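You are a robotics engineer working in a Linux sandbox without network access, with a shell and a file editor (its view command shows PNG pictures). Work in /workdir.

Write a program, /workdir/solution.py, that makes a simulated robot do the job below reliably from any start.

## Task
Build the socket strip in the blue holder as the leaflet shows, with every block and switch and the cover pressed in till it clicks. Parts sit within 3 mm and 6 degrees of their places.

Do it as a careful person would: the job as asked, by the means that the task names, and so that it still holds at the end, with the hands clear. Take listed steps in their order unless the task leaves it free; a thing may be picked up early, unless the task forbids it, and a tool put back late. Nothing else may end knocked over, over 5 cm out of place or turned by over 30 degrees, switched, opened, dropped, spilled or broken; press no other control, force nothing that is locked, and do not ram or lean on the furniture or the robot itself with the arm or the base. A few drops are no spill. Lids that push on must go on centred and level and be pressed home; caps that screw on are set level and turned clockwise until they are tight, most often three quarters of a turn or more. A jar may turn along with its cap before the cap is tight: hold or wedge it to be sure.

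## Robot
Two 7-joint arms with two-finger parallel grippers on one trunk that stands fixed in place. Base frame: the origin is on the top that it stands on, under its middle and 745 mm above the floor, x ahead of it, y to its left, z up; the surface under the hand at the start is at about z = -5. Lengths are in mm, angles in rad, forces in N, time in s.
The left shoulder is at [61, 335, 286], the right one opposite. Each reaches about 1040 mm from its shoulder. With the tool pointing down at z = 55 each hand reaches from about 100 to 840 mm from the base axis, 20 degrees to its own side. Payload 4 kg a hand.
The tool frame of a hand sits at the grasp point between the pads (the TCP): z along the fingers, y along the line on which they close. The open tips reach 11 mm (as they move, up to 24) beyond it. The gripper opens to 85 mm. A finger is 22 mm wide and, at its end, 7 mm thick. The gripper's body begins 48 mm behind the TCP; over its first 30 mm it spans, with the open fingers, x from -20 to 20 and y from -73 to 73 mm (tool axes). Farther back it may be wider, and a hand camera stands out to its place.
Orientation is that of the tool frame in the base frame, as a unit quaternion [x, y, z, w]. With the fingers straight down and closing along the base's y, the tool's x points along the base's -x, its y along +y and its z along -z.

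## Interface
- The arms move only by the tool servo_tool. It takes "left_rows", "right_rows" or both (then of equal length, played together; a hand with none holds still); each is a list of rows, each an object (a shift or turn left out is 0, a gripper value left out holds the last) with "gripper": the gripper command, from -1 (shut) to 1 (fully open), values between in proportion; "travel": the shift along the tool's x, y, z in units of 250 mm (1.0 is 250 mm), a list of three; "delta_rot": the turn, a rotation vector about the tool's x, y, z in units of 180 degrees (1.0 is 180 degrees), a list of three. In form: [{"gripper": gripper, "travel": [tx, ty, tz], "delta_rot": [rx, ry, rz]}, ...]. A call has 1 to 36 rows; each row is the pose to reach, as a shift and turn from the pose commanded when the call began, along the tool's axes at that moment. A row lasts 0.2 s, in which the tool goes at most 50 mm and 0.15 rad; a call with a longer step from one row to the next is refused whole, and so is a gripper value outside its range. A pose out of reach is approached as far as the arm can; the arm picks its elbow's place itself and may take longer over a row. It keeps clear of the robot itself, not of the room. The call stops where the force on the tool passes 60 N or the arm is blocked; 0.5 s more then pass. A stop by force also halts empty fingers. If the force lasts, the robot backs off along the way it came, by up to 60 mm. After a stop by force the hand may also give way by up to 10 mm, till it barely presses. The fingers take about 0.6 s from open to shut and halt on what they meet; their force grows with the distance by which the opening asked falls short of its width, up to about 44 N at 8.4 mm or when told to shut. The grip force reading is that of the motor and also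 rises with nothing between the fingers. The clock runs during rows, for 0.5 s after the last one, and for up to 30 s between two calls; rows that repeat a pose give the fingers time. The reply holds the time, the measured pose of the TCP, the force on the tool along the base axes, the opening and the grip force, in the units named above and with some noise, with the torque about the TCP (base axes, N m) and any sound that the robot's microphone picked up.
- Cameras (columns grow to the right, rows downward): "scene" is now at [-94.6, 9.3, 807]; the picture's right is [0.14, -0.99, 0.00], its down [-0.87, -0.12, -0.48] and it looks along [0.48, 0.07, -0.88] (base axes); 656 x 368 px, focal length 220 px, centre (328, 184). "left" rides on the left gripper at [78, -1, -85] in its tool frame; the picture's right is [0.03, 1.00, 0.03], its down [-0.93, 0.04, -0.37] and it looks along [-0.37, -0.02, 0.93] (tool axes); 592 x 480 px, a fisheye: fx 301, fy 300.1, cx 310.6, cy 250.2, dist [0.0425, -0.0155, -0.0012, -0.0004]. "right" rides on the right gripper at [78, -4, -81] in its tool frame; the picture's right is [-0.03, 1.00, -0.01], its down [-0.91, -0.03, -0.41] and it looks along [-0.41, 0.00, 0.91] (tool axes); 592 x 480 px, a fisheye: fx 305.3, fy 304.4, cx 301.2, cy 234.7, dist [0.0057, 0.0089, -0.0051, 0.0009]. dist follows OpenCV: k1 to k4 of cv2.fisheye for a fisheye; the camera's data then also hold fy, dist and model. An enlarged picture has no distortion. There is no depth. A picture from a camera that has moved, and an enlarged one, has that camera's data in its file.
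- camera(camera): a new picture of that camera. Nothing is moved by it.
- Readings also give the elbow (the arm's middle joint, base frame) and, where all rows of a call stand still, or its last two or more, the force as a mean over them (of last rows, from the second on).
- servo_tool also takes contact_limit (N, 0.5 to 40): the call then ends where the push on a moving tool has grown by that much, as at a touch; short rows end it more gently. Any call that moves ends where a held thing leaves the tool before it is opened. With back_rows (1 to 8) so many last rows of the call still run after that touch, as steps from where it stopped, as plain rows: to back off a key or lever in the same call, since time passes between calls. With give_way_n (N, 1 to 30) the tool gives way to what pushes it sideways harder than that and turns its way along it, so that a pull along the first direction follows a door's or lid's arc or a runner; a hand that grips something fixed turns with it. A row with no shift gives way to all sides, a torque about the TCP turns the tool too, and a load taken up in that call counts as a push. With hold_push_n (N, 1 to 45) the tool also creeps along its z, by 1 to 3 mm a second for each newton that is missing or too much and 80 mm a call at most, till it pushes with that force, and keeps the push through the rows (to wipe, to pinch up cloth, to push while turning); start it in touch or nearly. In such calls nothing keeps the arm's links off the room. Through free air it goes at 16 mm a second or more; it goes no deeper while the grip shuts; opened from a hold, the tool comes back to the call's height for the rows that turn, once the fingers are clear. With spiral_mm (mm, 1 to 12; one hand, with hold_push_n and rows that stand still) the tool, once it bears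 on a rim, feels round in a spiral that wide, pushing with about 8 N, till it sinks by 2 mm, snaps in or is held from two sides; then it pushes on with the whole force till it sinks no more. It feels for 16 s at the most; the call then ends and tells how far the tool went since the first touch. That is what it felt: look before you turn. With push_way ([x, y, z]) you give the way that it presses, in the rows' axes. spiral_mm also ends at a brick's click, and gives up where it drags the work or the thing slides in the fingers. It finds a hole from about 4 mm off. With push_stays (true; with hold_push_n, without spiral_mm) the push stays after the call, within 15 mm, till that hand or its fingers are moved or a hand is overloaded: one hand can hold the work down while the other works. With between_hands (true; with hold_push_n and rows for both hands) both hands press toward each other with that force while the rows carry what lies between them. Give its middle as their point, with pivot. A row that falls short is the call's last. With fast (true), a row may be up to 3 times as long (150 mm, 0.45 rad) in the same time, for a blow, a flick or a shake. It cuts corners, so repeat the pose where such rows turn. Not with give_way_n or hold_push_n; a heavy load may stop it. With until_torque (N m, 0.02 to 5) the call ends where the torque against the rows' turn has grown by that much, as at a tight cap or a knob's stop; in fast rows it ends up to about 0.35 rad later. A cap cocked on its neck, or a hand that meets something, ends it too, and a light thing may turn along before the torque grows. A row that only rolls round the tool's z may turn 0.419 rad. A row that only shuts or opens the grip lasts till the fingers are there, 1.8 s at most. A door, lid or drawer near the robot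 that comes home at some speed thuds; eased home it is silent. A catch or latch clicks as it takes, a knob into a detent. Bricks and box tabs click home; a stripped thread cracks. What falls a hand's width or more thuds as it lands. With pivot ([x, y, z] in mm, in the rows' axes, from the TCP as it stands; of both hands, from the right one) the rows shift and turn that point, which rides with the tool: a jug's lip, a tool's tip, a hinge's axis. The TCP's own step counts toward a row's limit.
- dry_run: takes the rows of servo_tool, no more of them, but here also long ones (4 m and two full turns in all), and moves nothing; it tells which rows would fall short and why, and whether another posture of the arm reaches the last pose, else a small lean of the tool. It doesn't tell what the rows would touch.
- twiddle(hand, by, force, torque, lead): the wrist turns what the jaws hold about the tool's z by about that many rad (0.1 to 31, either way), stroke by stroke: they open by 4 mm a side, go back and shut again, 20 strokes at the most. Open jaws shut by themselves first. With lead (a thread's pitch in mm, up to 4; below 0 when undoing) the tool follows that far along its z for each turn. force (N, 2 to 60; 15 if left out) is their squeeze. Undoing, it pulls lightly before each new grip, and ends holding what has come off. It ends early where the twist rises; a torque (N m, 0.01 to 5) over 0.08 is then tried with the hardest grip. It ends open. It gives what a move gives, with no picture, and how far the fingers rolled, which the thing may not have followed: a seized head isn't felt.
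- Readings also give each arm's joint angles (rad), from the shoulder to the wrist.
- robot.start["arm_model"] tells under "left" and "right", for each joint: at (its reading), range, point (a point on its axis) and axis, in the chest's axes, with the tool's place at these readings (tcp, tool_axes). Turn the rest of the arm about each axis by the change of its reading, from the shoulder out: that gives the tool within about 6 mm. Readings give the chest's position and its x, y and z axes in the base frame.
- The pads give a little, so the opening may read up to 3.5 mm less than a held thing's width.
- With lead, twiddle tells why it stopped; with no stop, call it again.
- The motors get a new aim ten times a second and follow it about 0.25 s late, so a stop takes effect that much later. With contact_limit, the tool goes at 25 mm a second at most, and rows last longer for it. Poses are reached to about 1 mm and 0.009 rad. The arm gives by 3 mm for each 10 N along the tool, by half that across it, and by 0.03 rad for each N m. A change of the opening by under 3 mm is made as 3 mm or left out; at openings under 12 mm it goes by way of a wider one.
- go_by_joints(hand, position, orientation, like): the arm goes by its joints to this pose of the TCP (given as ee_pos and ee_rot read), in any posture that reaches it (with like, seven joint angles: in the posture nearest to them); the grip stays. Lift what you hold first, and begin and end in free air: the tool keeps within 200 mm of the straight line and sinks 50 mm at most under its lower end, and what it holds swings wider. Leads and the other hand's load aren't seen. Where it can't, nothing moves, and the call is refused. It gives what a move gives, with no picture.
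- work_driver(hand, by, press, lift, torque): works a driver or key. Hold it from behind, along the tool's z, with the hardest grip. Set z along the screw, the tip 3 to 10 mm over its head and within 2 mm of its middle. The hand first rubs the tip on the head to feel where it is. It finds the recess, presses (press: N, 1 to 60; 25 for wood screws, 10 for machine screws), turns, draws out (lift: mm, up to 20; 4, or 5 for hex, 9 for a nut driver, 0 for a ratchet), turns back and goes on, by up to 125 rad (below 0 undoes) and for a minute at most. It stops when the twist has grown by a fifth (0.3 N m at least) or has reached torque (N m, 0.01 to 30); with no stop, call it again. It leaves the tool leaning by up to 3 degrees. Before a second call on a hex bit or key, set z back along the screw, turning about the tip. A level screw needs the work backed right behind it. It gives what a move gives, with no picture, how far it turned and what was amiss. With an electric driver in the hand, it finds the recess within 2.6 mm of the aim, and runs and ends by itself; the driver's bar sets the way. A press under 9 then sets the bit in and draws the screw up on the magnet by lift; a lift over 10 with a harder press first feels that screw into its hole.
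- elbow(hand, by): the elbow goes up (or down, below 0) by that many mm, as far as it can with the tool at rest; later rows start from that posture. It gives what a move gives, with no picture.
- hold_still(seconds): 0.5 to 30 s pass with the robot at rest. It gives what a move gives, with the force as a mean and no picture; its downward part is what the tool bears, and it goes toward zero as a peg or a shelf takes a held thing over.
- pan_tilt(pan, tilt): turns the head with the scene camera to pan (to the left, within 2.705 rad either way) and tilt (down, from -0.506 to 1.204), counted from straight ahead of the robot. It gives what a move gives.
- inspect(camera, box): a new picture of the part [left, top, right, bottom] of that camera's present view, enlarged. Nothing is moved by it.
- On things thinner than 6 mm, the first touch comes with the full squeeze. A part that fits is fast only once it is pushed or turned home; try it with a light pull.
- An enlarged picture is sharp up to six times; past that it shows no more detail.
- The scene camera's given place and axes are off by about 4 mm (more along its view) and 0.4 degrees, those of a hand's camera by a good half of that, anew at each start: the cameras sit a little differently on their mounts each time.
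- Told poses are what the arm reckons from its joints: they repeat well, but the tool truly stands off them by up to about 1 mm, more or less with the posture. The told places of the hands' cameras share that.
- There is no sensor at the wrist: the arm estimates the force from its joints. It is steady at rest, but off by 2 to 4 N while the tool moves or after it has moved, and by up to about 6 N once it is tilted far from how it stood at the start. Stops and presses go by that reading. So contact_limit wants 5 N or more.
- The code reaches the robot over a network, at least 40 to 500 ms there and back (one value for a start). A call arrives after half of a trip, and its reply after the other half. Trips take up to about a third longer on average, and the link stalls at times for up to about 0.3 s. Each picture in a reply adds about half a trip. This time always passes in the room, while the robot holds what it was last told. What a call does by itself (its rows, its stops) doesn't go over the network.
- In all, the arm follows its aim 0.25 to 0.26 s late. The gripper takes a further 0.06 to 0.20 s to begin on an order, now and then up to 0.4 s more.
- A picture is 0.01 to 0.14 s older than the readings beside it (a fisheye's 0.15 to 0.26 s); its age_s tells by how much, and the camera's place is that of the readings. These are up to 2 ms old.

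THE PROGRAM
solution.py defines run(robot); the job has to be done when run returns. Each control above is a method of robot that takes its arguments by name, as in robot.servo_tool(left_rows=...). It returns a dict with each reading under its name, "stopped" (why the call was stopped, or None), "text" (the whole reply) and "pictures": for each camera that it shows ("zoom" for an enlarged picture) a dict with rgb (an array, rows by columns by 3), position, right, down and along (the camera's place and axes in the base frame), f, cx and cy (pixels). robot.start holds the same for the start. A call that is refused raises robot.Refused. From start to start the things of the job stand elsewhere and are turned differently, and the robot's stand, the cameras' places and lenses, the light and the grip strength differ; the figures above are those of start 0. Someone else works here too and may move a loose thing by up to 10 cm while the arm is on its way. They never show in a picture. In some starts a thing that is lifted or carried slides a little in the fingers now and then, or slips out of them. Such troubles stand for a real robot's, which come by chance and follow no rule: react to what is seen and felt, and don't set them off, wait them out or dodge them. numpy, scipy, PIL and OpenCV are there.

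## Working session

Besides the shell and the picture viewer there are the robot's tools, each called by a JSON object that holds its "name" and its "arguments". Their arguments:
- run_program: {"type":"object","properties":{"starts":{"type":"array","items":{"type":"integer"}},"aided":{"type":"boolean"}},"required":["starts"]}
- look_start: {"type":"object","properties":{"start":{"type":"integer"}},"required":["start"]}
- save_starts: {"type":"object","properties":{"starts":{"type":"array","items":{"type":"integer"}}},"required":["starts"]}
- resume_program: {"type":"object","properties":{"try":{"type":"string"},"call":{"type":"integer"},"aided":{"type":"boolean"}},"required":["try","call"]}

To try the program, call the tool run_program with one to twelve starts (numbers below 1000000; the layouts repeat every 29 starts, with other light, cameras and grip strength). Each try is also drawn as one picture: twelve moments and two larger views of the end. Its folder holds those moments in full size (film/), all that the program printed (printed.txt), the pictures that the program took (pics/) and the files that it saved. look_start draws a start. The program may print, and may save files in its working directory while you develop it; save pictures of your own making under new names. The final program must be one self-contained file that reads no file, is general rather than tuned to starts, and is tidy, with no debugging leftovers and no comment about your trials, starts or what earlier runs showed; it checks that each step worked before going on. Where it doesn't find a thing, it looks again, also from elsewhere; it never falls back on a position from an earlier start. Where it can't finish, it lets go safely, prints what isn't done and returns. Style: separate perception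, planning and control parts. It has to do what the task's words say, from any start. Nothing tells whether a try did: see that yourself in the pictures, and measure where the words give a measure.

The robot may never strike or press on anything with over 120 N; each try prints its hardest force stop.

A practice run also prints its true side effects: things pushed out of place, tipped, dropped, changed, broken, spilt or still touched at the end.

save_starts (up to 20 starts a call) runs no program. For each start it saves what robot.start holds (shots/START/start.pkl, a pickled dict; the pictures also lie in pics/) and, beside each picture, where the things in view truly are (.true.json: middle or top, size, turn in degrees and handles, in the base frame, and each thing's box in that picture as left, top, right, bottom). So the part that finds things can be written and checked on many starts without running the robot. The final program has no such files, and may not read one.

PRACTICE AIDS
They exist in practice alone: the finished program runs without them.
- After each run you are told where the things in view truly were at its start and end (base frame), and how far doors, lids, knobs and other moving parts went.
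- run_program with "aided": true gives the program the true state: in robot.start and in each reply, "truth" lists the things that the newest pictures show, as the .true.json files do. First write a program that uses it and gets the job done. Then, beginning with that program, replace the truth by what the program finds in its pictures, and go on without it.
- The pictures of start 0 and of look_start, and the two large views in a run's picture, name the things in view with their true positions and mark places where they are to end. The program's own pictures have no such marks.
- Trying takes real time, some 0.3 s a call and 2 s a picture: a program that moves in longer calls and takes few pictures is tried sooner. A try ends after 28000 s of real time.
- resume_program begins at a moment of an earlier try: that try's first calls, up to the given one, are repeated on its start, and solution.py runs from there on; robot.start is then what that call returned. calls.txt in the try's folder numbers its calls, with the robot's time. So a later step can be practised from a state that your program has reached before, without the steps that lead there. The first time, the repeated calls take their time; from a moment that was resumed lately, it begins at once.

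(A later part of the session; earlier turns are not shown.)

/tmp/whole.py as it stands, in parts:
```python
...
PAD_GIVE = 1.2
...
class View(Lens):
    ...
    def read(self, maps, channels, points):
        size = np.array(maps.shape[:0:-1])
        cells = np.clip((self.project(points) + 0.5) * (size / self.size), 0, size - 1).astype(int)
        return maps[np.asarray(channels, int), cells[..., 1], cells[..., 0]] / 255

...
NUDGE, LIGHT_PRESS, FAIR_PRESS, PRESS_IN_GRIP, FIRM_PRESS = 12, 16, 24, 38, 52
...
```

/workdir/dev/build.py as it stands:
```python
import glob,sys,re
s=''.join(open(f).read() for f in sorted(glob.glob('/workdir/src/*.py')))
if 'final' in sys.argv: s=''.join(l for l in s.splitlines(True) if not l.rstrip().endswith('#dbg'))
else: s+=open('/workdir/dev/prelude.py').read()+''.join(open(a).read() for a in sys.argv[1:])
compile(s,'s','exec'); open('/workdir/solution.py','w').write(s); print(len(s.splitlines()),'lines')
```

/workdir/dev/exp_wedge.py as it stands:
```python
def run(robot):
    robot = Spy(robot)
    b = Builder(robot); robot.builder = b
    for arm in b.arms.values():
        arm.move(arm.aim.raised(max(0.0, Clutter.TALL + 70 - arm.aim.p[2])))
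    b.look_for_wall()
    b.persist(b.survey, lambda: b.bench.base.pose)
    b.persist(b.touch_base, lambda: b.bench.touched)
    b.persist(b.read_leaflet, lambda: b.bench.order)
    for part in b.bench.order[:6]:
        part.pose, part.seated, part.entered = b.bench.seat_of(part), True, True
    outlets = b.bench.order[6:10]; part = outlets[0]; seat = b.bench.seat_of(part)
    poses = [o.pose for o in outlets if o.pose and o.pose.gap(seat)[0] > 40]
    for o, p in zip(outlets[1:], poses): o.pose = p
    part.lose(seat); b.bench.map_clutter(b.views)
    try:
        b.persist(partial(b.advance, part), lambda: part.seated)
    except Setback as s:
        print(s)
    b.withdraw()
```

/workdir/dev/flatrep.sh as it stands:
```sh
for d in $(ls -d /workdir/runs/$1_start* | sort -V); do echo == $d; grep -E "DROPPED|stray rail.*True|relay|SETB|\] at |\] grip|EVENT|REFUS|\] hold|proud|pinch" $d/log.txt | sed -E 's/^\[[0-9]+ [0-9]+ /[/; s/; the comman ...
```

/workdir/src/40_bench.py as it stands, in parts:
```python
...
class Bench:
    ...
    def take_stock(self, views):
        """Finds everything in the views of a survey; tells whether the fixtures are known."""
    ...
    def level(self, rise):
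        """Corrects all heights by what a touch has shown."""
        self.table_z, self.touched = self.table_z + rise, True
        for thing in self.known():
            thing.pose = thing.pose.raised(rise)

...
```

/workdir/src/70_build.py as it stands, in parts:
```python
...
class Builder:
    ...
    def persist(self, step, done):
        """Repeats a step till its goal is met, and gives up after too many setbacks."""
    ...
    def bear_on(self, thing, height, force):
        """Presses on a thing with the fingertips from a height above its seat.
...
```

{"name": "resume_program", "arguments": {"try": "063_start168", "call": 467}}

```text
start 168: the program ran to its end; ended at 4838 s after 1547 calls; force stops 0; side effects: none; picture: runs/069_start168/film.png
truly, at the start (base frame, mm): brass contact rail middle [338.0, 142.0, 14.0], turned -90.0 degrees; brass contact rail middle [373.0, 142.0, 14.0], turned -90.0 degrees; mains connector middle [145.0, 360.0, 11.0], turned -174.0 degrees; fuse carrier middle [298.0, -251.0, 6.0], turned -178.0 degrees; overload breaker middle [336.0, -170.0, 9.0], turned -125.0 degrees; pilot lamp middle [183.0, -8.0, 6.0], turned -86.0 degrees; red rocker switch middle [518.0, 153.0, 8.0], turned 108.0 degrees; outlet block middle [478.0, -230.0, 17.0], turned -132.0 degrees; yellow rocker switch middle [511.0, -42.0, 8.0], turned 50.0 degrees; outlet block middle [397.0, -131.0, 17.0], turned -30.0 degrees; green rocker switch middle [323.0, -86.0, 8.0], turned -130.0 degrees; outlet block middle [178.0, -143.0, 17.0], turned -116.0 degrees; blue rocker switch middle [457.0, -303.0, 8.0], turned 69.0 degrees; outlet block middle [386.0, -280.0, 17.0], turned 67.0 degrees; charger block middle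 [237.0, -335.0, 10.0], turned -66.0 degrees; socket strip cover middle [430.0, 108.0, 17.0], turned -90.0 degrees
truly, at the end (base frame, mm): brass contact rail middle [247.0, 144.0, 21.0], turned -90.0 degrees; brass contact rail middle [293.0, 144.0, 21.0], turned -90.0 degrees; mains connector middle [269.0, 314.0, 31.0], turned 90.0 degrees; fuse carrier middle [269.0, 292.0, 30.0], turned 90.0 degrees; overload breaker middle [270.0, 272.0, 35.0], turned 90.0 degrees; pilot lamp middle [269.0, 252.0, 30.0], turned -90.0 degrees; red rocker switch middle [518.0, 153.0, 8.0], turned 108.0 degrees; outlet block middle [478.0, -230.0, 17.0], turned -132.0 degrees; yellow rocker switch middle [511.0, -42.0, 8.0], turned 50.0 degrees; outlet block middle [541.0, 263.0, 19.0], turned -94.0 degrees; green rocker switch middle [323.0, -86.0, 8.0], turned -130.0 degrees; outlet block middle [178.0, -143.0, 17.0], turned -116.0 degrees; blue rocker switch middle [457.0, -303.0, 8.0], turned 69.0 degrees; outlet block middle [386.0, -280.0, 17.0], turned 67.0 degrees; charger block middle [237.0, -335.0, 10.0], turned -66.0 degrees; socket strip cover middle [430.0, 108.0, 17.0], turned -90.0 degrees
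the outlet has slipped
```

```bash
cd /workdir && grep -vE "bench|faces| keep " runs/069_start168/log.txt | sed -E 's/^\[[0-9]+ [0-9]+ /[/; s/; the commanded.*//; s/ +/ /g' | cut -c1-190 | sed -n '8,50p'; grep -o "SETBACK.*" runs/069_start168/log.txt | cut -c1-100
```

```text
[c57] leaflet (0, 1, 2, 3) 0.86 0.5
[c57] -- outlet
[c103] strays 3256 [0.78, 0.78, 0.78, 0.75, 0.74, 0.71, 0.71, 0.71]
[c103] stray outlet 4 [270.23 201.69 34.07] [-0.13 0.3 0.94] True
[c103] -- outlet
[c103] route outlet 58.61 2 [('l', 18, 32, 7, 270, 202), ('l', 10, 32, 7, 269, 197)]
[c107] confirm outlet 1 0.67 [ 0.58 0.05 -0. ] 0.95 False at [270.81 201.75 34.07]
[c111] grip 32.14 32.9
[c112] straightened [266.1 195.5 71.5] [3.5, 0.8, 4.4] 0.27
[c113] EVENT servo_tool stopped in row 2 (left hand): it sank and bears again, or is held from two sides
[c115] -- outlet
[c115] press left 0.0 [ 0. 0. 17.2]
[c119] base 1 0.31 [-0.81 -2.04 -0. ] -89.97 at [267.98 139.96 28.49]
[c125] push 8 [268. 194.8 73.5] [0.4, -1.1, -1.3] False [ 0.05 -0.04]
[c126] push 12 [268.5 193.2 71.7] [-0.4, -4.0, 10.8] False [-0.51 1.77]
[c128] proud -4.62
[c128] SETBACK the outlet does not go home
[c128] -- outlet
[c173] strays 3528 [0.68, 0.68, 0.67, 0.67, 0.66, 0.65, 0.65, 0.65]
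[c173] stray outlet 4 [267.5 199.6 31.19] [ 0.03 1. -0.08] True
[c173] -- outlet
[c173] route outlet 132.38 16 [('l', 37, 38, 10, 268, 200), ('l', 57, 38, 10, 542, 250), ('l', 0, 38, 3, 542, 250), ('l', 0, 38, 3, 268, 195)]
[c177] confirm outlet 1 0.53 [ 0.76 -0.84 0. ] 0.35 False at [268.26 198.76 31.19]
[c182] grip 38.17 39.2
[c183] REFUSED go_by_joints it found no way there; nothing moved
[c183] refusal left [-0.33 0.63 0.01 1.88 -0.18 1.26 -0.22] [ 0.41 0.93 0. 1.57 -0.91 1.34 2.54] [282.9 197.7 124.6] [541.98 281.51 118.18]
[c187] hold [(0.39, [0.0, 0.0, -0.2], 0.0), (0.34, [2.3, 0.4, -4.4], 7.7)]
[c188] REFUSED go_by_joints it found no way there; nothing moved
[c188] refusal left [ 0.41 0.93 0.01 1.57 -0.91 1.34 2.54] [-0.32 0.63 0. 1.88 -0.19 1.26 -0.22] [541.3 281.5 118.3] [282.22 197.86 124.16]
[c192] EVENT servo_tool stopped in row 8 (left hand): the force on the tool changed by as much as was asked
[c193] SETBACK the outlet has slipped
[c194] -- outlet
[c239] strays 7754 []
[c255] strays 7041 []
[c271] strays 7249 [0.6]
[c271] stray outlet 4 [590.92 81.05 43.9 ] [ 0.29 0.02 -0.96] True
[c271] -- outlet
[c271] route outlet 176.51 31 [('l', 51, 38, 12, 591, 81), ('l', 40, 38, 12, 56, 160), ('l', 40, 38, 3, 56, 160), ('l', 50, 38, 3, 398, -164), ('l', 0, 38, 3, 398, -164), ('l', 0, 38, 3, 268
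[c275] confirm outlet 1 0.56 [ 0.02 0.21 -0. ] 1.25 False at [590.94 81.27 43.9 ]
[c281] grip 38.17 0.0
[c282] SETBACK the fingers missed the outlet
[c283] -- outlet
[c328] strays 4422 []
SETBACK the outlet does not go home
SETBACK the outlet has slipped
SETBACK the fingers missed the outlet
SETBACK the outlet is not where it was
SETBACK the outlet is not where it was
SETBACK the outlet is not where it was
SETBACK the outlet does not go home
SETBACK the outlet does not go home
SETBACK the left arm fell short: stopped in row 5 (left hand): the held thing left the tool; the com
SETBACK the outlet has slipped
```

```bash
cd /workdir && python - <<'E'
p='dev/exp_wedge.py'; s=open(p).read()
s=s.replace("    b.persist(b.touch_base, lambda: b.bench.touched)\n","    b.bench.level(b.bear_on(b.bench.base, 18, LIGHT_PRESS)[0] + PAD_GIVE - 9.6 * b.bench.scale); b.take_stock()\n")
s=s.replace("def run(robot):\n","MOST_SETBACKS = 2\ndef run(robot):\n")
open(p,'w').write(s)
E
python dev/build.py dev/exp_wedge.py; rm -rf runs/069_start168/pics runs/069_start168/k0[2-9]* runs/069_start168/k1*
```

```text
2480 lines
```

{"name": "resume_program", "arguments": {"try": "063_start168", "call": 467}}

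```text
start 168: the program ran to its end; ended at 1200 s after 133 calls; force stops 0; side effects: none; picture: runs/070_start168/film.png
truly, at the start (base frame, mm): brass contact rail middle [338.0, 142.0, 14.0], turned -90.0 degrees; brass contact rail middle [373.0, 142.0, 14.0], turned -90.0 degrees; mains connector middle [145.0, 360.0, 11.0], turned -174.0 degrees; fuse carrier middle [298.0, -251.0, 6.0], turned -178.0 degrees; overload breaker middle [336.0, -170.0, 9.0], turned -125.0 degrees; pilot lamp middle [183.0, -8.0, 6.0], turned -86.0 degrees; red rocker switch middle [518.0, 153.0, 8.0], turned 108.0 degrees; outlet block middle [478.0, -230.0, 17.0], turned -132.0 degrees; yellow rocker switch middle [511.0, -42.0, 8.0], turned 50.0 degrees; outlet block middle [397.0, -131.0, 17.0], turned -30.0 degrees; green rocker switch middle [323.0, -86.0, 8.0], turned -130.0 degrees; outlet block middle [178.0, -143.0, 17.0], turned -116.0 degrees; blue rocker switch middle [457.0, -303.0, 8.0], turned 69.0 degrees; outlet block middle [386.0, -280.0, 17.0], turned 67.0 degrees; charger block middle [237.0, -335.0, 10.0], turned -66.0 degrees; socket strip cover middle [430.0, 108.0, 17.0], turned -90.0 degrees
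truly, at the end (base frame, mm): brass contact rail middle [246.0, 142.0, 18.0], turned -90.0 degrees; brass contact rail middle [292.0, 142.0, 18.0], turned -90.0 degrees; mains connector middle [269.0, 312.0, 26.0], turned 90.0 degrees; fuse carrier middle [269.0, 289.0, 26.0], turned 90.0 degrees; overload breaker middle [269.0, 269.0, 31.0], turned 90.0 degrees; pilot lamp middle [269.0, 249.0, 26.0], turned -90.0 degrees; red rocker switch middle [518.0, 153.0, 8.0], turned 108.0 degrees; outlet block middle [478.0, -230.0, 17.0], turned -132.0 degrees; yellow rocker switch middle [511.0, -42.0, 8.0], turned 50.0 degrees; outlet block middle [269.0, 199.0, 25.0], turned 90.0 degrees; green rocker switch middle [323.0, -86.0, 8.0], turned -130.0 degrees; outlet block middle [178.0, -143.0, 17.0], turned -116.0 degrees; blue rocker switch middle [457.0, -303.0, 8.0], turned 69.0 degrees; outlet block middle [386.0, -280.0, 17.0], turned 67.0 degrees; charger block middle [237.0, -335.0, 10.0], turned -66.0 degrees; socket strip cover middle [430.0, 108.0, 17.0], turned -90.0 degrees
```

```bash
cd /workdir && grep -vE "bench|faces| keep " runs/070_start168/log.txt | sed -E 's/^\[[0-9]+ [0-9]+ /[/; s/; the commanded.*//; s/ +/ /g' | cut -c1-150 | tail -20; python dev/build.py; python dev/lint.py
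```

```text
[c102] strays 3412 [0.99, 0.98, 0.98, 0.82, 0.82, 0.82, 0.78, 0.78]
[c102] stray outlet 4 [270.85 200.86 34.02] [ 0.16 -0.32 0.93] True
[c102] -- outlet
[c102] route outlet 42.73 2 [('l', 21, 33, 6, 271, 201), ('l', 0, 33, 6, 268, 198)]
[c106] confirm outlet 1 0.8 [0.31 0.13 0. ] 0.01 False at [271.16 200.99 34.02]
[c110] grip 32.82 32.9
[c111] straightened [265.6 198.2 71. ] [3.4, 0.5, 1.7] 0.31
[c112] EVENT servo_tool stopped in row 2 (left hand): it sank and bears again, or is held from two sides
[c114] -- outlet
[c114] press left 0.0 [ 0. 0. 17.57]
[c118] base 1 0.55 [ 0.09 0.03 -0. ] -90.05 at [268.46 142.25 19.03]
[c124] push 8 [269.3 197.2 71.6] [0.0, 0.2, 8.6] False [-0.9 1.22]
[c125] push 12 [269.3 197.1 71.4] [0.8, -1.8, 12.0] False [-1. 1.42]
[c126] push 16 [269.4 197. 71.2] [2.1, -2.4, 14.7] False [-1.2 1.49]
[c127] push 20 [269.4 197.3 71.1] [1.4, -6.3, 19.6] False [-1.23 1.29]
[c128] push 24 [269.2 197.6 70.9] [1.6, -7.9, 22.8] False [-1.1 1.06]
[c129] push 28 [269.2 197.8 70.5] [0.5, -8.1, 27.0] False [-1.17 0.92]
[c130] EVENT servo_tool None snap
[c130] push 33 [269.7 197.3 66.4] [2.4, -8.8, 33.8] True [-1.7 1.32]
[c132] proud -0.97
2459 lines
never loaded: ['run', 'traceback', 'zlib']
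longest 215 comments: ['# Geometry', '# Models: the robot', '# Models: the kit (nominal sizes in mm; its true scale is measured)', "# Heights in the base's frame, whose origin is the middle of its deck.", "# Hue (degrees) with its tolerance, range of saturation, range of brightness against the table's.", '# Perception: pictures and edge fitting', '# Perception: finding things', "log('wall', length, wall.p, np.degrees(heading(wall.R[:, 0])), max(l for l, p in lines if p.gap(wall)[0] > 120))  #dbg", "log('strays', len(places), sorted([round(float(s[0]), 2) for s in fits])[::-1][:8])  #dbg", "log('faces', sorted([(round(float(m), 2), round(float(s), 2), round(np.degrees(f.gap(pose)[1]))) for m, s, f in fits])[::-1][:3])  #dbg", "keep('hold', views, (shape, hold))  #dbg", "log('hold', [(round(float(s), 2), (h.inverse().p - hold.inverse().p).round(1).tolist(), round(float(np.degrees(rotvec_of(h.R.T @ hold.R)[1])), 1)) for s, h in [fits[0], max(fits[1:], key=lambda f: f[0])]])  #dbg", '# Perception: what is where on the bench', "log('stray', part, len(views), pose.p, pose.R[2], self.has_room(part, pose))  #dbg", "keep('confirm', views, (str(part), pose, self.scale, part.entered, self.rack.pose))  #dbg", "log('confirm', part, len(views), score, pose.p - part.pose.p, np.degrees(pose.gap(part.pose)[1]), part.examined, 'at', pose.p)  #dbg", "keep('base', views, (shape, self.base.pose))  #dbg", "log('base', len(views), share, pose.p - self.base.pose.p, np.degrees(heading(pose.R[:, 0])), 'at', pose.p)  #dbg", "log('leaflet',best,scores[best],scores[second])  #dbg", '# Planning: free space and ways through it', '# Planning: grasps and carries', '# Where the camera stands for a survey, where it looks and how the hand is turned; an idle arm waits at its last.', "# How far the middle of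 the fingertips goes past a part's face, and by what share of a leaning pad's dip less.", "# The angles of the fingers to a part's faces, each with the cosine from which on a face counts as met.", "log('route',part,cost,len(done),[(v.grasp.side[0],round(lean_of(v.pose@v.grasp.hold)),round(v.grasp.width),int(v.grasp.cost),*v.pose.p[:2].round().astype(int).tolist()) for v in chain])  #dbg", "log('press', visit.grasp.side, lean_of(visit.grasp.hold), visit.grasp.hold(FINGERTIPS))  #dbg", '# Control: one arm', 'self.force = reply[f"{self.side}_wrist_force"]  #dbg', "log('push', force, self.tool.p, self.force, self.clicked, (spot - self.tool(FINGERTIPS))[:2])  #dbg", "log('caught', np.ptp(reached, axis=0))  #dbg", "log('refusal', self.side, self.q, q, self.tool.p, pose.p)  #dbg", "log('cal', self.side, error, share)  #dbg", '# Control: the job', '# How far the arm may give to the friction of a rail in its slot.', "log('SETBACK', setback)  #dbg", "log('--', part)  #dbg", '# Getting about', '# Looking', "keep('wall', views, None)  #dbg", "keep('survey', self.views, self.bench)  #dbg", "log('bench', round(self.bench.scale * 100, 2), self.bench.table_z, [(str(t), t.pose and t.pose.p.round(1).tolist()) for t in self.bench.kit])  #dbg", "keep('drop', views, (str(part), spot, self.bench))  #dbg", "keep('leaflet', [view], leaflet)  #dbg", '# Handling', "log('grip', take.grasp.width, arm.opening)  #dbg", "log('straightened', arm.tool.p, arm.force, np.degrees(arm.tool.gap(arm.aim)[1]))  #dbg", "log('insert', rim, height, arm.tool.p - tool.p)  #dbg", "log('further', arm.tool.p - tool.p)  #dbg", "log('groped', arm.tool.p - tool.p, arm.clicked)  #dbg", "log('proud', proud)  #dbg", 'robot = Spy(robot)  #dbg', 'robot.builder = builder  #dbg']
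```

{"name": "run_program", "arguments": {"starts": [178,179,181,182,183,184,185,186,187,188,189,190]}}

```text
start 178: the program crashed; ended at 216 s after 84 calls; force stops 0; side effects: ps rail0 is still touched; picture: runs/071_start178/film.png
truly, at the start (base frame, mm): brass contact rail middle [316.0, 274.0, 9.0], turned -86.0 degrees; brass contact rail middle [350.0, 276.0, 9.0], turned -86.0 degrees; mains connector middle [299.0, -8.0, 6.0], turned -29.0 degrees; fuse carrier middle [143.0, -50.0, 1.0], turned -112.0 degrees; overload breaker middle [154.0, 20.0, 4.0], turned -7.0 degrees; pilot lamp middle [110.0, 60.0, 1.0], turned -129.0 degrees; red rocker switch middle [255.0, -26.0, 2.0], turned -59.0 degrees; outlet block middle [156.0, 470.0, 12.0], turned 123.0 degrees; yellow rocker switch middle [249.0, -234.0, 2.0], turned 159.0 degrees; outlet block middle [405.0, 10.0, 12.0], turned -140.0 degrees; green rocker switch middle [324.0, 61.0, 2.0], turned 108.0 degrees; outlet block middle [164.0, -164.0, 12.0], turned 2.0 degrees; blue rocker switch middle [279.0, -186.0, 2.0], turned 69.0 degrees; outlet block middle [405.0, -190.0, 12.0], turned 66.0 degrees; charger block middle [348.0, -44.0, 5.0], turned 2.0 degrees; socket strip cover middle [414.0, 247.0, 11.0], turned -88.0 degrees
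truly, at the end (base frame, mm): brass contact rail middle [224.0, 268.0, 86.0], turned -86.0 degrees; brass contact rail middle [350.0, 276.0, 9.0], turned -86.0 degrees; mains connector middle [299.0, -8.0, 6.0], turned -29.0 degrees; fuse carrier middle [143.0, -50.0, 1.0], turned -112.0 degrees; overload breaker middle [154.0, 20.0, 4.0], turned -7.0 degrees; pilot lamp middle [110.0, 60.0, 1.0], turned -129.0 degrees; red rocker switch middle [255.0, -26.0, 2.0], turned -59.0 degrees; outlet block middle [156.0, 470.0, 12.0], turned 123.0 degrees; yellow rocker switch middle [249.0, -234.0, 2.0], turned 159.0 degrees; outlet block middle [405.0, 10.0, 12.0], turned -140.0 degrees; green rocker switch middle [324.0, 61.0, 2.0], turned 108.0 degrees; outlet block middle [164.0, -164.0, 12.0], turned 2.0 degrees; blue rocker switch middle [279.0, -186.0, 2.0], turned 69.0 degrees; outlet block middle [405.0, -190.0, 12.0], turned 66.0 degrees; charger block middle [348.0, -44.0, 5.0], turned 2.0 degrees; socket strip cover middle [414.0, 247.0, 11.0], turned -88.0 degrees
Traceback (most recent call last):
  File "solution.py", line 2421, in run
    builder.build()
    ~~~~~~~~~~~~~^^
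  File "solution.py", line 2050, in build
    self.persist(partial(self.advance, part), lambda: part.seated)
    ~~~~~~~~~~~~^^^^^^^^^^^^^^^^^^^^^^^^^^^^^^^^^^^^^^^^^^^^^^^^^^
  File "solution.py", line 2057, in persist
    step()
    ~~~~^^
  File "solution.py", line 2080, in advance
    self.carry(part)
    ~~~~~~~~~~^^^^^^
  File "solution.py", line 2270, in carry
    self.deliver(arm, part, take, leave)
    ~~~~~~~~~~~~^^^^^^^^^^^^^^^^^^^^^^^^
  File "solution.py", line 2300, in deliver
    place(arm, part, leave, self.check_hold(arm, part, grasp))
                            ~~~~~~~~~~~~~~~^^^^^^^^^^^^^^^^^^
  File "solution.py", line 2245, in check_hold
    hold = arm.holds(grasp.width) and fit_hold(arm.look(pose(part.shape.spots()), 34), part.shape, grasp.hold)
                                      ~~~~~~~~^^^^^^^^^^^^^^^^^^^^^^^^^^^^^^^^^^^^^^^^^^^^^^^^^^^^^^^^^^^^^^^^
  File "solution.py", line 1090, in fit_hold
    log('hold', [(round(float(s), 2), (h.inverse().p - hold.inverse().p).round(1).tolist(), round(float(np.degrees(rotvec_of(h.R.T @ hold.R)[1])), 1)) for s, h in [fits[0], max(fits[1:], key=lambda f: f[0])]])  #dbg
                                                                                                                                                                             ~~~^^^^^^^^^^^^^^^^^^^^^^^^^^^^^^
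ValueError: max() iterable argument is empty

start 179: the program crashed; ended at 180 s after 83 calls; force stops 0; side effects: ps rail0 is still touched; picture: runs/071_start179/film.png
truly, at the start (base frame, mm): brass contact rail middle [333.0, 110.0, 5.0], turned -92.0 degrees; brass contact rail middle [367.0, 109.0, 5.0], turned -92.0 degrees; mains connector middle [245.0, -213.0, 2.0], turned 100.0 degrees; fuse carrier middle [478.0, -402.0, -3.0], turned -38.0 degrees; overload breaker middle [133.0, -195.0, 0.0], turned 131.0 degrees; pilot lamp middle [485.0, -340.0, -3.0], turned 179.0 degrees; red rocker switch middle [130.0, -80.0, -2.0], turned -91.0 degrees; outlet block middle [364.0, 316.0, 8.0], turned 2.0 degrees; yellow rocker switch middle [374.0, -302.0, -2.0], turned 16.0 degrees; outlet block middle [339.0, -259.0, 8.0], turned -130.0 degrees; green rocker switch middle [203.0, -137.0, -2.0], turned 18.0 degrees; outlet block middle [345.0, -185.0, 8.0], turned 11.0 degrees; blue rocker switch middle [450.0, -194.0, -2.0], turned -157.0 degrees; outlet block middle [457.0, -243.0, 8.0], turned 179.0 degrees; charger block middle [269.0, -302.0, 1.0], turned 85.0 degrees; socket strip cover middle [444.0, 84.0, 8.0], turned -89.0 degrees
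truly, at the end (base frame, mm): brass contact rail middle [239.0, 114.0, 82.0], turned -92.0 degrees; brass contact rail middle [367.0, 109.0, 5.0], turned -92.0 degrees; mains connector middle [245.0, -213.0, 2.0], turned 100.0 degrees; fuse carrier middle [478.0, -402.0, -3.0], turned -38.0 degrees; overload breaker middle [133.0, -195.0, 0.0], turned 131.0 degrees; pilot lamp middle [485.0, -340.0, -3.0], turned 179.0 degrees; red rocker switch middle [130.0, -80.0, -2.0], turned -91.0 degrees; outlet block middle [364.0, 316.0, 8.0], turned 2.0 degrees; yellow rocker switch middle [374.0, -302.0, -2.0], turned 16.0 degrees; outlet block middle [339.0, -259.0, 8.0], turned -130.0 degrees; green rocker switch middle [203.0, -137.0, -2.0], turned 18.0 degrees; outlet block middle [345.0, -185.0, 8.0], turned 11.0 degrees; blue rocker switch middle [450.0, -194.0, -2.0], turned -157.0 degrees; outlet block middle [457.0, -243.0, 8.0], turned 179.0 degrees; charger block middle [269.0, -302.0, 1.0], turned 85.0 degrees; socket strip cover middle [444.0, 84.0, 8.0], turned -89.0 degrees
Traceback (most recent call last):
  File "solution.py", line 2421, in run
    builder.build()
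    ~~~~~~~~~~~~~^^
  File "solution.py", line 2050, in build
    self.persist(partial(self.advance, part), lambda: part.seated)
    ~~~~~~~~~~~~^^^^^^^^^^^^^^^^^^^^^^^^^^^^^^^^^^^^^^^^^^^^^^^^^^
  File "solution.py", line 2057, in persist
    step()
    ~~~~^^
  File "solution.py", line 2080, in advance
    self.carry(part)
    ~~~~~~~~~~^^^^^^
  File "solution.py", line 2270, in carry
    self.deliver(arm, part, take, leave)
    ~~~~~~~~~~~~^^^^^^^^^^^^^^^^^^^^^^^^
  File "solution.py", line 2300, in deliver
    place(arm, part, leave, self.check_hold(arm, part, grasp))
                            ~~~~~~~~~~~~~~~^^^^^^^^^^^^^^^^^^
  File "solution.py", line 2245, in check_hold
    hold = arm.holds(grasp.width) and fit_hold(arm.look(pose(part.shape.spots()), 34), part.shape, grasp.hold)
                                      ~~~~~~~~^^^^^^^^^^^^^^^^^^^^^^^^^^^^^^^^^^^^^^^^^^^^^^^^^^^^^^^^^^^^^^^^
  File "solution.py", line 1090, in fit_hold
    log('hold', [(round(float(s), 2), (h.inverse().p - hold.inverse().p).round(1).tolist(), round(float(np.degrees(rotvec_of(h.R.T @ hold.R)[1])), 1)) for s, h in [fits[0], max(fits[1:], key=lambda f: f[0])]])  #dbg
                                                                                                                                                                             ~~~^^^^^^^^^^^^^^^^^^^^^^^^^^^^^^
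ValueError: max() iterable argument is empty

start 181: the program crashed; ended at 171 s after 82 calls; force stops 0; side effects: ps rail1 is still touched; picture: runs/071_start181/film.png
truly, at the start (base frame, mm): brass contact rail middle [318.0, 167.0, 11.0], turned -93.0 degrees; brass contact rail middle [350.0, 165.0, 11.0], turned -93.0 degrees; mains connector middle [442.0, -109.0, 8.0], turned -178.0 degrees; fuse carrier middle [473.0, 9.0, 4.0], turned 73.0 degrees; overload breaker middle [167.0, -31.0, 6.0], turned 22.0 degrees; pilot lamp middle [494.0, 133.0, 4.0], turned -92.0 degrees; red rocker switch middle [229.0, -252.0, 5.0], turned -122.0 degrees; outlet block middle [378.0, 372.0, 14.0], turned -108.0 degrees; yellow rocker switch middle [265.0, -79.0, 5.0], turned -18.0 degrees; outlet block middle [357.0, -174.0, 14.0], turned 105.0 degrees; green rocker switch middle [315.0, -66.0, 5.0], turned -56.0 degrees; outlet block middle [48.0, -152.0, 14.0], turned -109.0 degrees; blue rocker switch middle [147.0, -114.0, 5.0], turned 129.0 degrees; outlet block middle [349.0, -250.0, 14.0], turned -69.0 degrees; charger block middle [57.0, -244.0, 7.0], turned -69.0 degrees; socket strip cover middle [402.0, 152.0, 14.0], turned -91.0 degrees
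truly, at the end (base frame, mm): brass contact rail middle [318.0, 167.0, 11.0], turned -93.0 degrees; brass contact rail middle [226.0, 171.0, 90.0], turned -93.0 degrees; mains connector middle [442.0, -109.0, 8.0], turned -178.0 degrees; fuse carrier middle [473.0, 9.0, 4.0], turned 73.0 degrees; overload breaker middle [167.0, -31.0, 6.0], turned 22.0 degrees; pilot lamp middle [494.0, 133.0, 4.0], turned -92.0 degrees; red rocker switch middle [229.0, -252.0, 5.0], turned -122.0 degrees; outlet block middle [378.0, 372.0, 14.0], turned -108.0 degrees; yellow rocker switch middle [265.0, -79.0, 5.0], turned -18.0 degrees; outlet block middle [357.0, -174.0, 14.0], turned 105.0 degrees; green rocker switch middle [315.0, -66.0, 5.0], turned -56.0 degrees; outlet block middle [48.0, -152.0, 14.0], turned -109.0 degrees; blue rocker switch middle [147.0, -114.0, 5.0], turned 129.0 degrees; outlet block middle [349.0, -250.0, 14.0], turned -69.0 degrees; charger block middle [57.0, -244.0, 7.0], turned -69.0 degrees; socket strip cover middle [402.0, 152.0, 14.0], turned -91.0 degrees
Traceback (most recent call last):
  File "solution.py", line 2421, in run
    builder.build()
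    ~~~~~~~~~~~~~^^
  File "solution.py", line 2050, in build
    self.persist(partial(self.advance, part), lambda: part.seated)
    ~~~~~~~~~~~~^^^^^^^^^^^^^^^^^^^^^^^^^^^^^^^^^^^^^^^^^^^^^^^^^^
  File "solution.py", line 2057, in persist
    step()
    ~~~~^^
  File "solution.py", line 2080, in advance
    self.carry(part)
    ~~~~~~~~~~^^^^^^
  File "solution.py", line 2270, in carry
    self.deliver(arm, part, take, leave)
    ~~~~~~~~~~~~^^^^^^^^^^^^^^^^^^^^^^^^
  File "solution.py", line 2300, in deliver
    place(arm, part, leave, self.check_hold(arm, part, grasp))
                            ~~~~~~~~~~~~~~~^^^^^^^^^^^^^^^^^^
  File "solution.py", line 2245, in check_hold
    hold = arm.holds(grasp.width) and fit_hold(arm.look(pose(part.shape.spots()), 34), part.shape, grasp.hold)
                                      ~~~~~~~~^^^^^^^^^^^^^^^^^^^^^^^^^^^^^^^^^^^^^^^^^^^^^^^^^^^^^^^^^^^^^^^^
  File "solution.py", line 1090, in fit_hold
    log('hold', [(round(float(s), 2), (h.inverse().p - hold.inverse().p).round(1).tolist(), round(float(np.degrees(rotvec_of(h.R.T @ hold.R)[1])), 1)) for s, h in [fits[0], max(fits[1:], key=lambda f: f[0])]])  #dbg
                                                                                                                                                                             ~~~^^^^^^^^^^^^^^^^^^^^^^^^^^^^^^
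ValueError: max() iterable argument is empty

start 182: the program crashed; ended at 203 s after 80 calls; force stops 0; side effects: ps rail1 is still touched; picture: runs/071_start182/film.png
truly, at the start (base frame, mm): brass contact rail middle [299.0, 250.0, 7.0], turned -94.0 degrees; brass contact rail middle [331.0, 248.0, 7.0], turned -94.0 degrees; mains connector middle [157.0, -152.0, 4.0], turned 134.0 degrees; fuse carrier middle [80.0, -106.0, 0.0], turned -34.0 degrees; overload breaker middle [195.0, -43.0, 3.0], turned 21.0 degrees; pilot lamp middle [204.0, 34.0, 0.0], turned -23.0 degrees; red rocker switch middle [487.0, -170.0, 1.0], turned 26.0 degrees; outlet block middle [214.0, 492.0, 10.0], turned -115.0 degrees; yellow rocker switch middle [124.0, -250.0, 1.0], turned -94.0 degrees; outlet block middle [356.0, 10.0, 10.0], turned 55.0 degrees; green rocker switch middle [104.0, 48.0, 1.0], turned 101.0 degrees; outlet block middle [283.0, -14.0, 10.0], turned 178.0 degrees; blue rocker switch middle [310.0, -92.0, 1.0], turned 11.0 degrees; outlet block middle [284.0, -163.0, 10.0], turned 113.0 degrees; charger block middle [354.0, -190.0, 3.0], turned -123.0 degrees; socket strip cover middle [420.0, 235.0, 10.0], turned -98.0 degrees
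truly, at the end (base frame, mm): brass contact rail middle [299.0, 250.0, 7.0], turned -94.0 degrees; brass contact rail middle [207.0, 257.0, 86.0], turned -94.0 degrees; mains connector middle [157.0, -152.0, 4.0], turned 134.0 degrees; fuse carrier middle [80.0, -106.0, 0.0], turned -34.0 degrees; overload breaker middle [195.0, -43.0, 3.0], turned 21.0 degrees; pilot lamp middle [204.0, 34.0, 0.0], turned -23.0 degrees; red rocker switch middle [487.0, -170.0, 1.0], turned 26.0 degrees; outlet block middle [214.0, 492.0, 10.0], turned -115.0 degrees; yellow rocker switch middle [124.0, -250.0, 1.0], turned -94.0 degrees; outlet block middle [356.0, 10.0, 10.0], turned 55.0 degrees; green rocker switch middle [104.0, 48.0, 1.0], turned 101.0 degrees; outlet block middle [283.0, -14.0, 10.0], turned 178.0 degrees; blue rocker switch middle [310.0, -92.0, 1.0], turned 11.0 degrees; outlet block middle [284.0, -163.0, 10.0], turned 113.0 degrees; charger block middle [354.0, -190.0, 3.0], turned -123.0 degrees; socket strip cover middle [420.0, 235.0, 10.0], turned -98.0 degrees
Traceback (most recent call last):
  File "solution.py", line 2421, in run
    builder.build()
    ~~~~~~~~~~~~~^^
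  File "solution.py", line 2050, in build
    self.persist(partial(self.advance, part), lambda: part.seated)
    ~~~~~~~~~~~~^^^^^^^^^^^^^^^^^^^^^^^^^^^^^^^^^^^^^^^^^^^^^^^^^^
  File "solution.py", line 2057, in persist
    step()
    ~~~~^^
  File "solution.py", line 2080, in advance
    self.carry(part)
    ~~~~~~~~~~^^^^^^
  File "solution.py", line 2270, in carry
    self.deliver(arm, part, take, leave)
    ~~~~~~~~~~~~^^^^^^^^^^^^^^^^^^^^^^^^
  File "solution.py", line 2300, in deliver
    place(arm, part, leave, self.check_hold(arm, part, grasp))
                            ~~~~~~~~~~~~~~~^^^^^^^^^^^^^^^^^^
  File "solution.py", line 2245, in check_hold
    hold = arm.holds(grasp.width) and fit_hold(arm.look(pose(part.shape.spots()), 34), part.shape, grasp.hold)
                                      ~~~~~~~~^^^^^^^^^^^^^^^^^^^^^^^^^^^^^^^^^^^^^^^^^^^^^^^^^^^^^^^^^^^^^^^^
  File "solution.py", line 1090, in fit_hold
    log('hold', [(round(float(s), 2), (h.inverse().p - hold.inverse().p).round(1).tolist(), round(float(np.degrees(rotvec_of(h.R.T @ hold.R)[1])), 1)) for s, h in [fits[0], max(fits[1:], key=lambda f: f[0])]])  #dbg
                                                                                                                                                                             ~~~^^^^^^^^^^^^^^^^^^^^^^^^^^^^^^
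ValueError: max() iterable argument is empty

start 183: the program crashed; ended at 179 s after 81 calls; force stops 0; side effects: ps rail0 is still touched; picture: runs/071_start183/film.png
truly, at the start (base frame, mm): brass contact rail middle [307.0, 239.0, 7.0], turned -84.0 degrees; brass contact rail middle [341.0, 243.0, 7.0], turned -84.0 degrees; mains connector middle [374.0, -10.0, 4.0], turned 154.0 degrees; fuse carrier middle [203.0, -43.0, -1.0], turned -124.0 degrees; overload breaker middle [72.0, -154.0, 2.0], turned -107.0 degrees; pilot lamp middle [154.0, 16.0, -1.0], turned 87.0 degrees; red rocker switch middle [264.0, -240.0, 1.0], turned 24.0 degrees; outlet block middle [312.0, 431.0, 10.0], turned 8.0 degrees; yellow rocker switch middle [262.0, -126.0, 1.0], turned -146.0 degrees; outlet block middle [461.0, -111.0, 10.0], turned 99.0 degrees; green rocker switch middle [437.0, 12.0, 1.0], turned -28.0 degrees; outlet block middle [398.0, -105.0, 10.0], turned 170.0 degrees; blue rocker switch middle [401.0, -175.0, 1.0], turned -122.0 degrees; outlet block middle [426.0, -233.0, 10.0], turned -23.0 degrees; charger block middle [322.0, -92.0, 3.0], turned 50.0 degrees; socket strip cover middle [422.0, 235.0, 10.0], turned -91.0 degrees
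truly, at the end (base frame, mm): brass contact rail middle [215.0, 229.0, 83.0], turned -84.0 degrees; brass contact rail middle [341.0, 243.0, 7.0], turned -84.0 degrees; mains connector middle [374.0, -10.0, 4.0], turned 154.0 degrees; fuse carrier middle [203.0, -43.0, -1.0], turned -124.0 degrees; overload breaker middle [72.0, -154.0, 2.0], turned -107.0 degrees; pilot lamp middle [154.0, 16.0, -1.0], turned 87.0 degrees; red rocker switch middle [264.0, -240.0, 1.0], turned 24.0 degrees; outlet block middle [312.0, 431.0, 10.0], turned 8.0 degrees; yellow rocker switch middle [262.0, -126.0, 1.0], turned -146.0 degrees; outlet block middle [461.0, -111.0, 10.0], turned 99.0 degrees; green rocker switch middle [437.0, 12.0, 1.0], turned -28.0 degrees; outlet block middle [398.0, -105.0, 10.0], turned 170.0 degrees; blue rocker switch middle [401.0, -175.0, 1.0], turned -122.0 degrees; outlet block middle [426.0, -233.0, 10.0], turned -23.0 degrees; charger block middle [322.0, -92.0, 3.0], turned 50.0 degrees; socket strip cover middle [422.0, 235.0, 10.0], turned -91.0 degrees
Traceback (most recent call last):
  File "solution.py", line 2421, in run
    builder.build()
    ~~~~~~~~~~~~~^^
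  File "solution.py", line 2050, in build
    self.persist(partial(self.advance, part), lambda: part.seated)
    ~~~~~~~~~~~~^^^^^^^^^^^^^^^^^^^^^^^^^^^^^^^^^^^^^^^^^^^^^^^^^^
  File "solution.py", line 2057, in persist
    step()
    ~~~~^^
  File "solution.py", line 2080, in advance
    self.carry(part)
    ~~~~~~~~~~^^^^^^
  File "solution.py", line 2270, in carry
    self.deliver(arm, part, take, leave)
    ~~~~~~~~~~~~^^^^^^^^^^^^^^^^^^^^^^^^
  File "solution.py", line 2300, in deliver
    place(arm, part, leave, self.check_hold(arm, part, grasp))
                            ~~~~~~~~~~~~~~~^^^^^^^^^^^^^^^^^^
  File "solution.py", line 2245, in check_hold
    hold = arm.holds(grasp.width) and fit_hold(arm.look(pose(part.shape.spots()), 34), part.shape, grasp.hold)
                                      ~~~~~~~~^^^^^^^^^^^^^^^^^^^^^^^^^^^^^^^^^^^^^^^^^^^^^^^^^^^^^^^^^^^^^^^^
  File "solution.py", line 1090, in fit_hold
    log('hold', [(round(float(s), 2), (h.inverse().p - hold.inverse().p).round(1).tolist(), round(float(np.degrees(rotvec_of(h.R.T @ hold.R)[1])), 1)) for s, h in [fits[0], max(fits[1:], key=lambda f: f[0])]])  #dbg
                                                                                                                                                                             ~~~^^^^^^^^^^^^^^^^^^^^^^^^^^^^^^
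ValueError: max() iterable argument is empty

start 184: the program crashed; ended at 188 s after 80 calls; force stops 0; side effects: ps rail1 is still touched; picture: runs/071_start184/film.png
truly, at the start (base frame, mm): brass contact rail middle [355.0, 378.0, 4.0], turned -95.0 degrees; brass contact rail middle [386.0, 375.0, 4.0], turned -95.0 degrees; mains connector middle [486.0, 607.0, 1.0], turned 168.0 degrees; fuse carrier middle [212.0, -124.0, -3.0], turned -5.0 degrees; overload breaker middle [352.0, 126.0, -1.0], turned 135.0 degrees; pilot lamp middle [318.0, 71.0, -3.0], turned -145.0 degrees; red rocker switch middle [283.0, 19.0, -2.0], turned -87.0 degrees; outlet block middle [394.0, 194.0, 7.0], turned -38.0 degrees; yellow rocker switch middle [260.0, 165.0, -2.0], turned -5.0 degrees; outlet block middle [228.0, 12.0, 7.0], turned -88.0 degrees; green rocker switch middle [204.0, 71.0, -2.0], turned 110.0 degrees; outlet block middle [141.0, -55.0, 7.0], turned -159.0 degrees; blue rocker switch middle [254.0, -74.0, -2.0], turned -121.0 degrees; outlet block middle [364.0, 31.0, 7.0], turned 48.0 degrees; charger block middle [400.0, 107.0, 0.0], turned -136.0 degrees; socket strip cover middle [478.0, 376.0, 6.0], turned -89.0 degrees
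truly, at the end (base frame, mm): brass contact rail middle [355.0, 378.0, 4.0], turned -95.0 degrees; brass contact rail middle [263.0, 386.0, 82.0], turned 85.0 degrees; mains connector middle [486.0, 607.0, 1.0], turned 168.0 degrees; fuse carrier middle [212.0, -124.0, -3.0], turned -5.0 degrees; overload breaker middle [352.0, 126.0, -1.0], turned 135.0 degrees; pilot lamp middle [318.0, 71.0, -3.0], turned -145.0 degrees; red rocker switch middle [283.0, 19.0, -2.0], turned -87.0 degrees; outlet block middle [394.0, 194.0, 7.0], turned -38.0 degrees; yellow rocker switch middle [260.0, 165.0, -2.0], turned -5.0 degrees; outlet block middle [228.0, 12.0, 7.0], turned -88.0 degrees; green rocker switch middle [204.0, 71.0, -2.0], turned 110.0 degrees; outlet block middle [141.0, -55.0, 7.0], turned -159.0 degrees; blue rocker switch middle [254.0, -74.0, -2.0], turned -121.0 degrees; outlet block middle [364.0, 31.0, 7.0], turned 48.0 degrees; charger block middle [400.0, 107.0, 0.0], turned -136.0 degrees; socket strip cover middle [478.0, 376.0, 6.0], turned -89.0 degrees
Traceback (most recent call last):
  File "solution.py", line 2421, in run
    builder.build()
    ~~~~~~~~~~~~~^^
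  File "solution.py", line 2050, in build
    self.persist(partial(self.advance, part), lambda: part.seated)
    ~~~~~~~~~~~~^^^^^^^^^^^^^^^^^^^^^^^^^^^^^^^^^^^^^^^^^^^^^^^^^^
  File "solution.py", line 2057, in persist
    step()
    ~~~~^^
  File "solution.py", line 2080, in advance
    self.carry(part)
    ~~~~~~~~~~^^^^^^
  File "solution.py", line 2270, in carry
    self.deliver(arm, part, take, leave)
    ~~~~~~~~~~~~^^^^^^^^^^^^^^^^^^^^^^^^
  File "solution.py", line 2300, in deliver
    place(arm, part, leave, self.check_hold(arm, part, grasp))
                            ~~~~~~~~~~~~~~~^^^^^^^^^^^^^^^^^^
  File "solution.py", line 2245, in check_hold
    hold = arm.holds(grasp.width) and fit_hold(arm.look(pose(part.shape.spots()), 34), part.shape, grasp.hold)
                                      ~~~~~~~~^^^^^^^^^^^^^^^^^^^^^^^^^^^^^^^^^^^^^^^^^^^^^^^^^^^^^^^^^^^^^^^^
  File "solution.py", line 1090, in fit_hold
    log('hold', [(round(float(s), 2), (h.inverse().p - hold.inverse().p).round(1).tolist(), round(float(np.degrees(rotvec_of(h.R.T @ hold.R)[1])), 1)) for s, h in [fits[0], max(fits[1:], key=lambda f: f[0])]])  #dbg
                                                                                                                                                                             ~~~^^^^^^^^^^^^^^^^^^^^^^^^^^^^^^
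ValueError: max() iterable argument is empty

start 185: the program crashed; ended at 391 s after 180 calls; force stops 0; side effects: ps rail0 is still touched; picture: runs/071_start185/film.png
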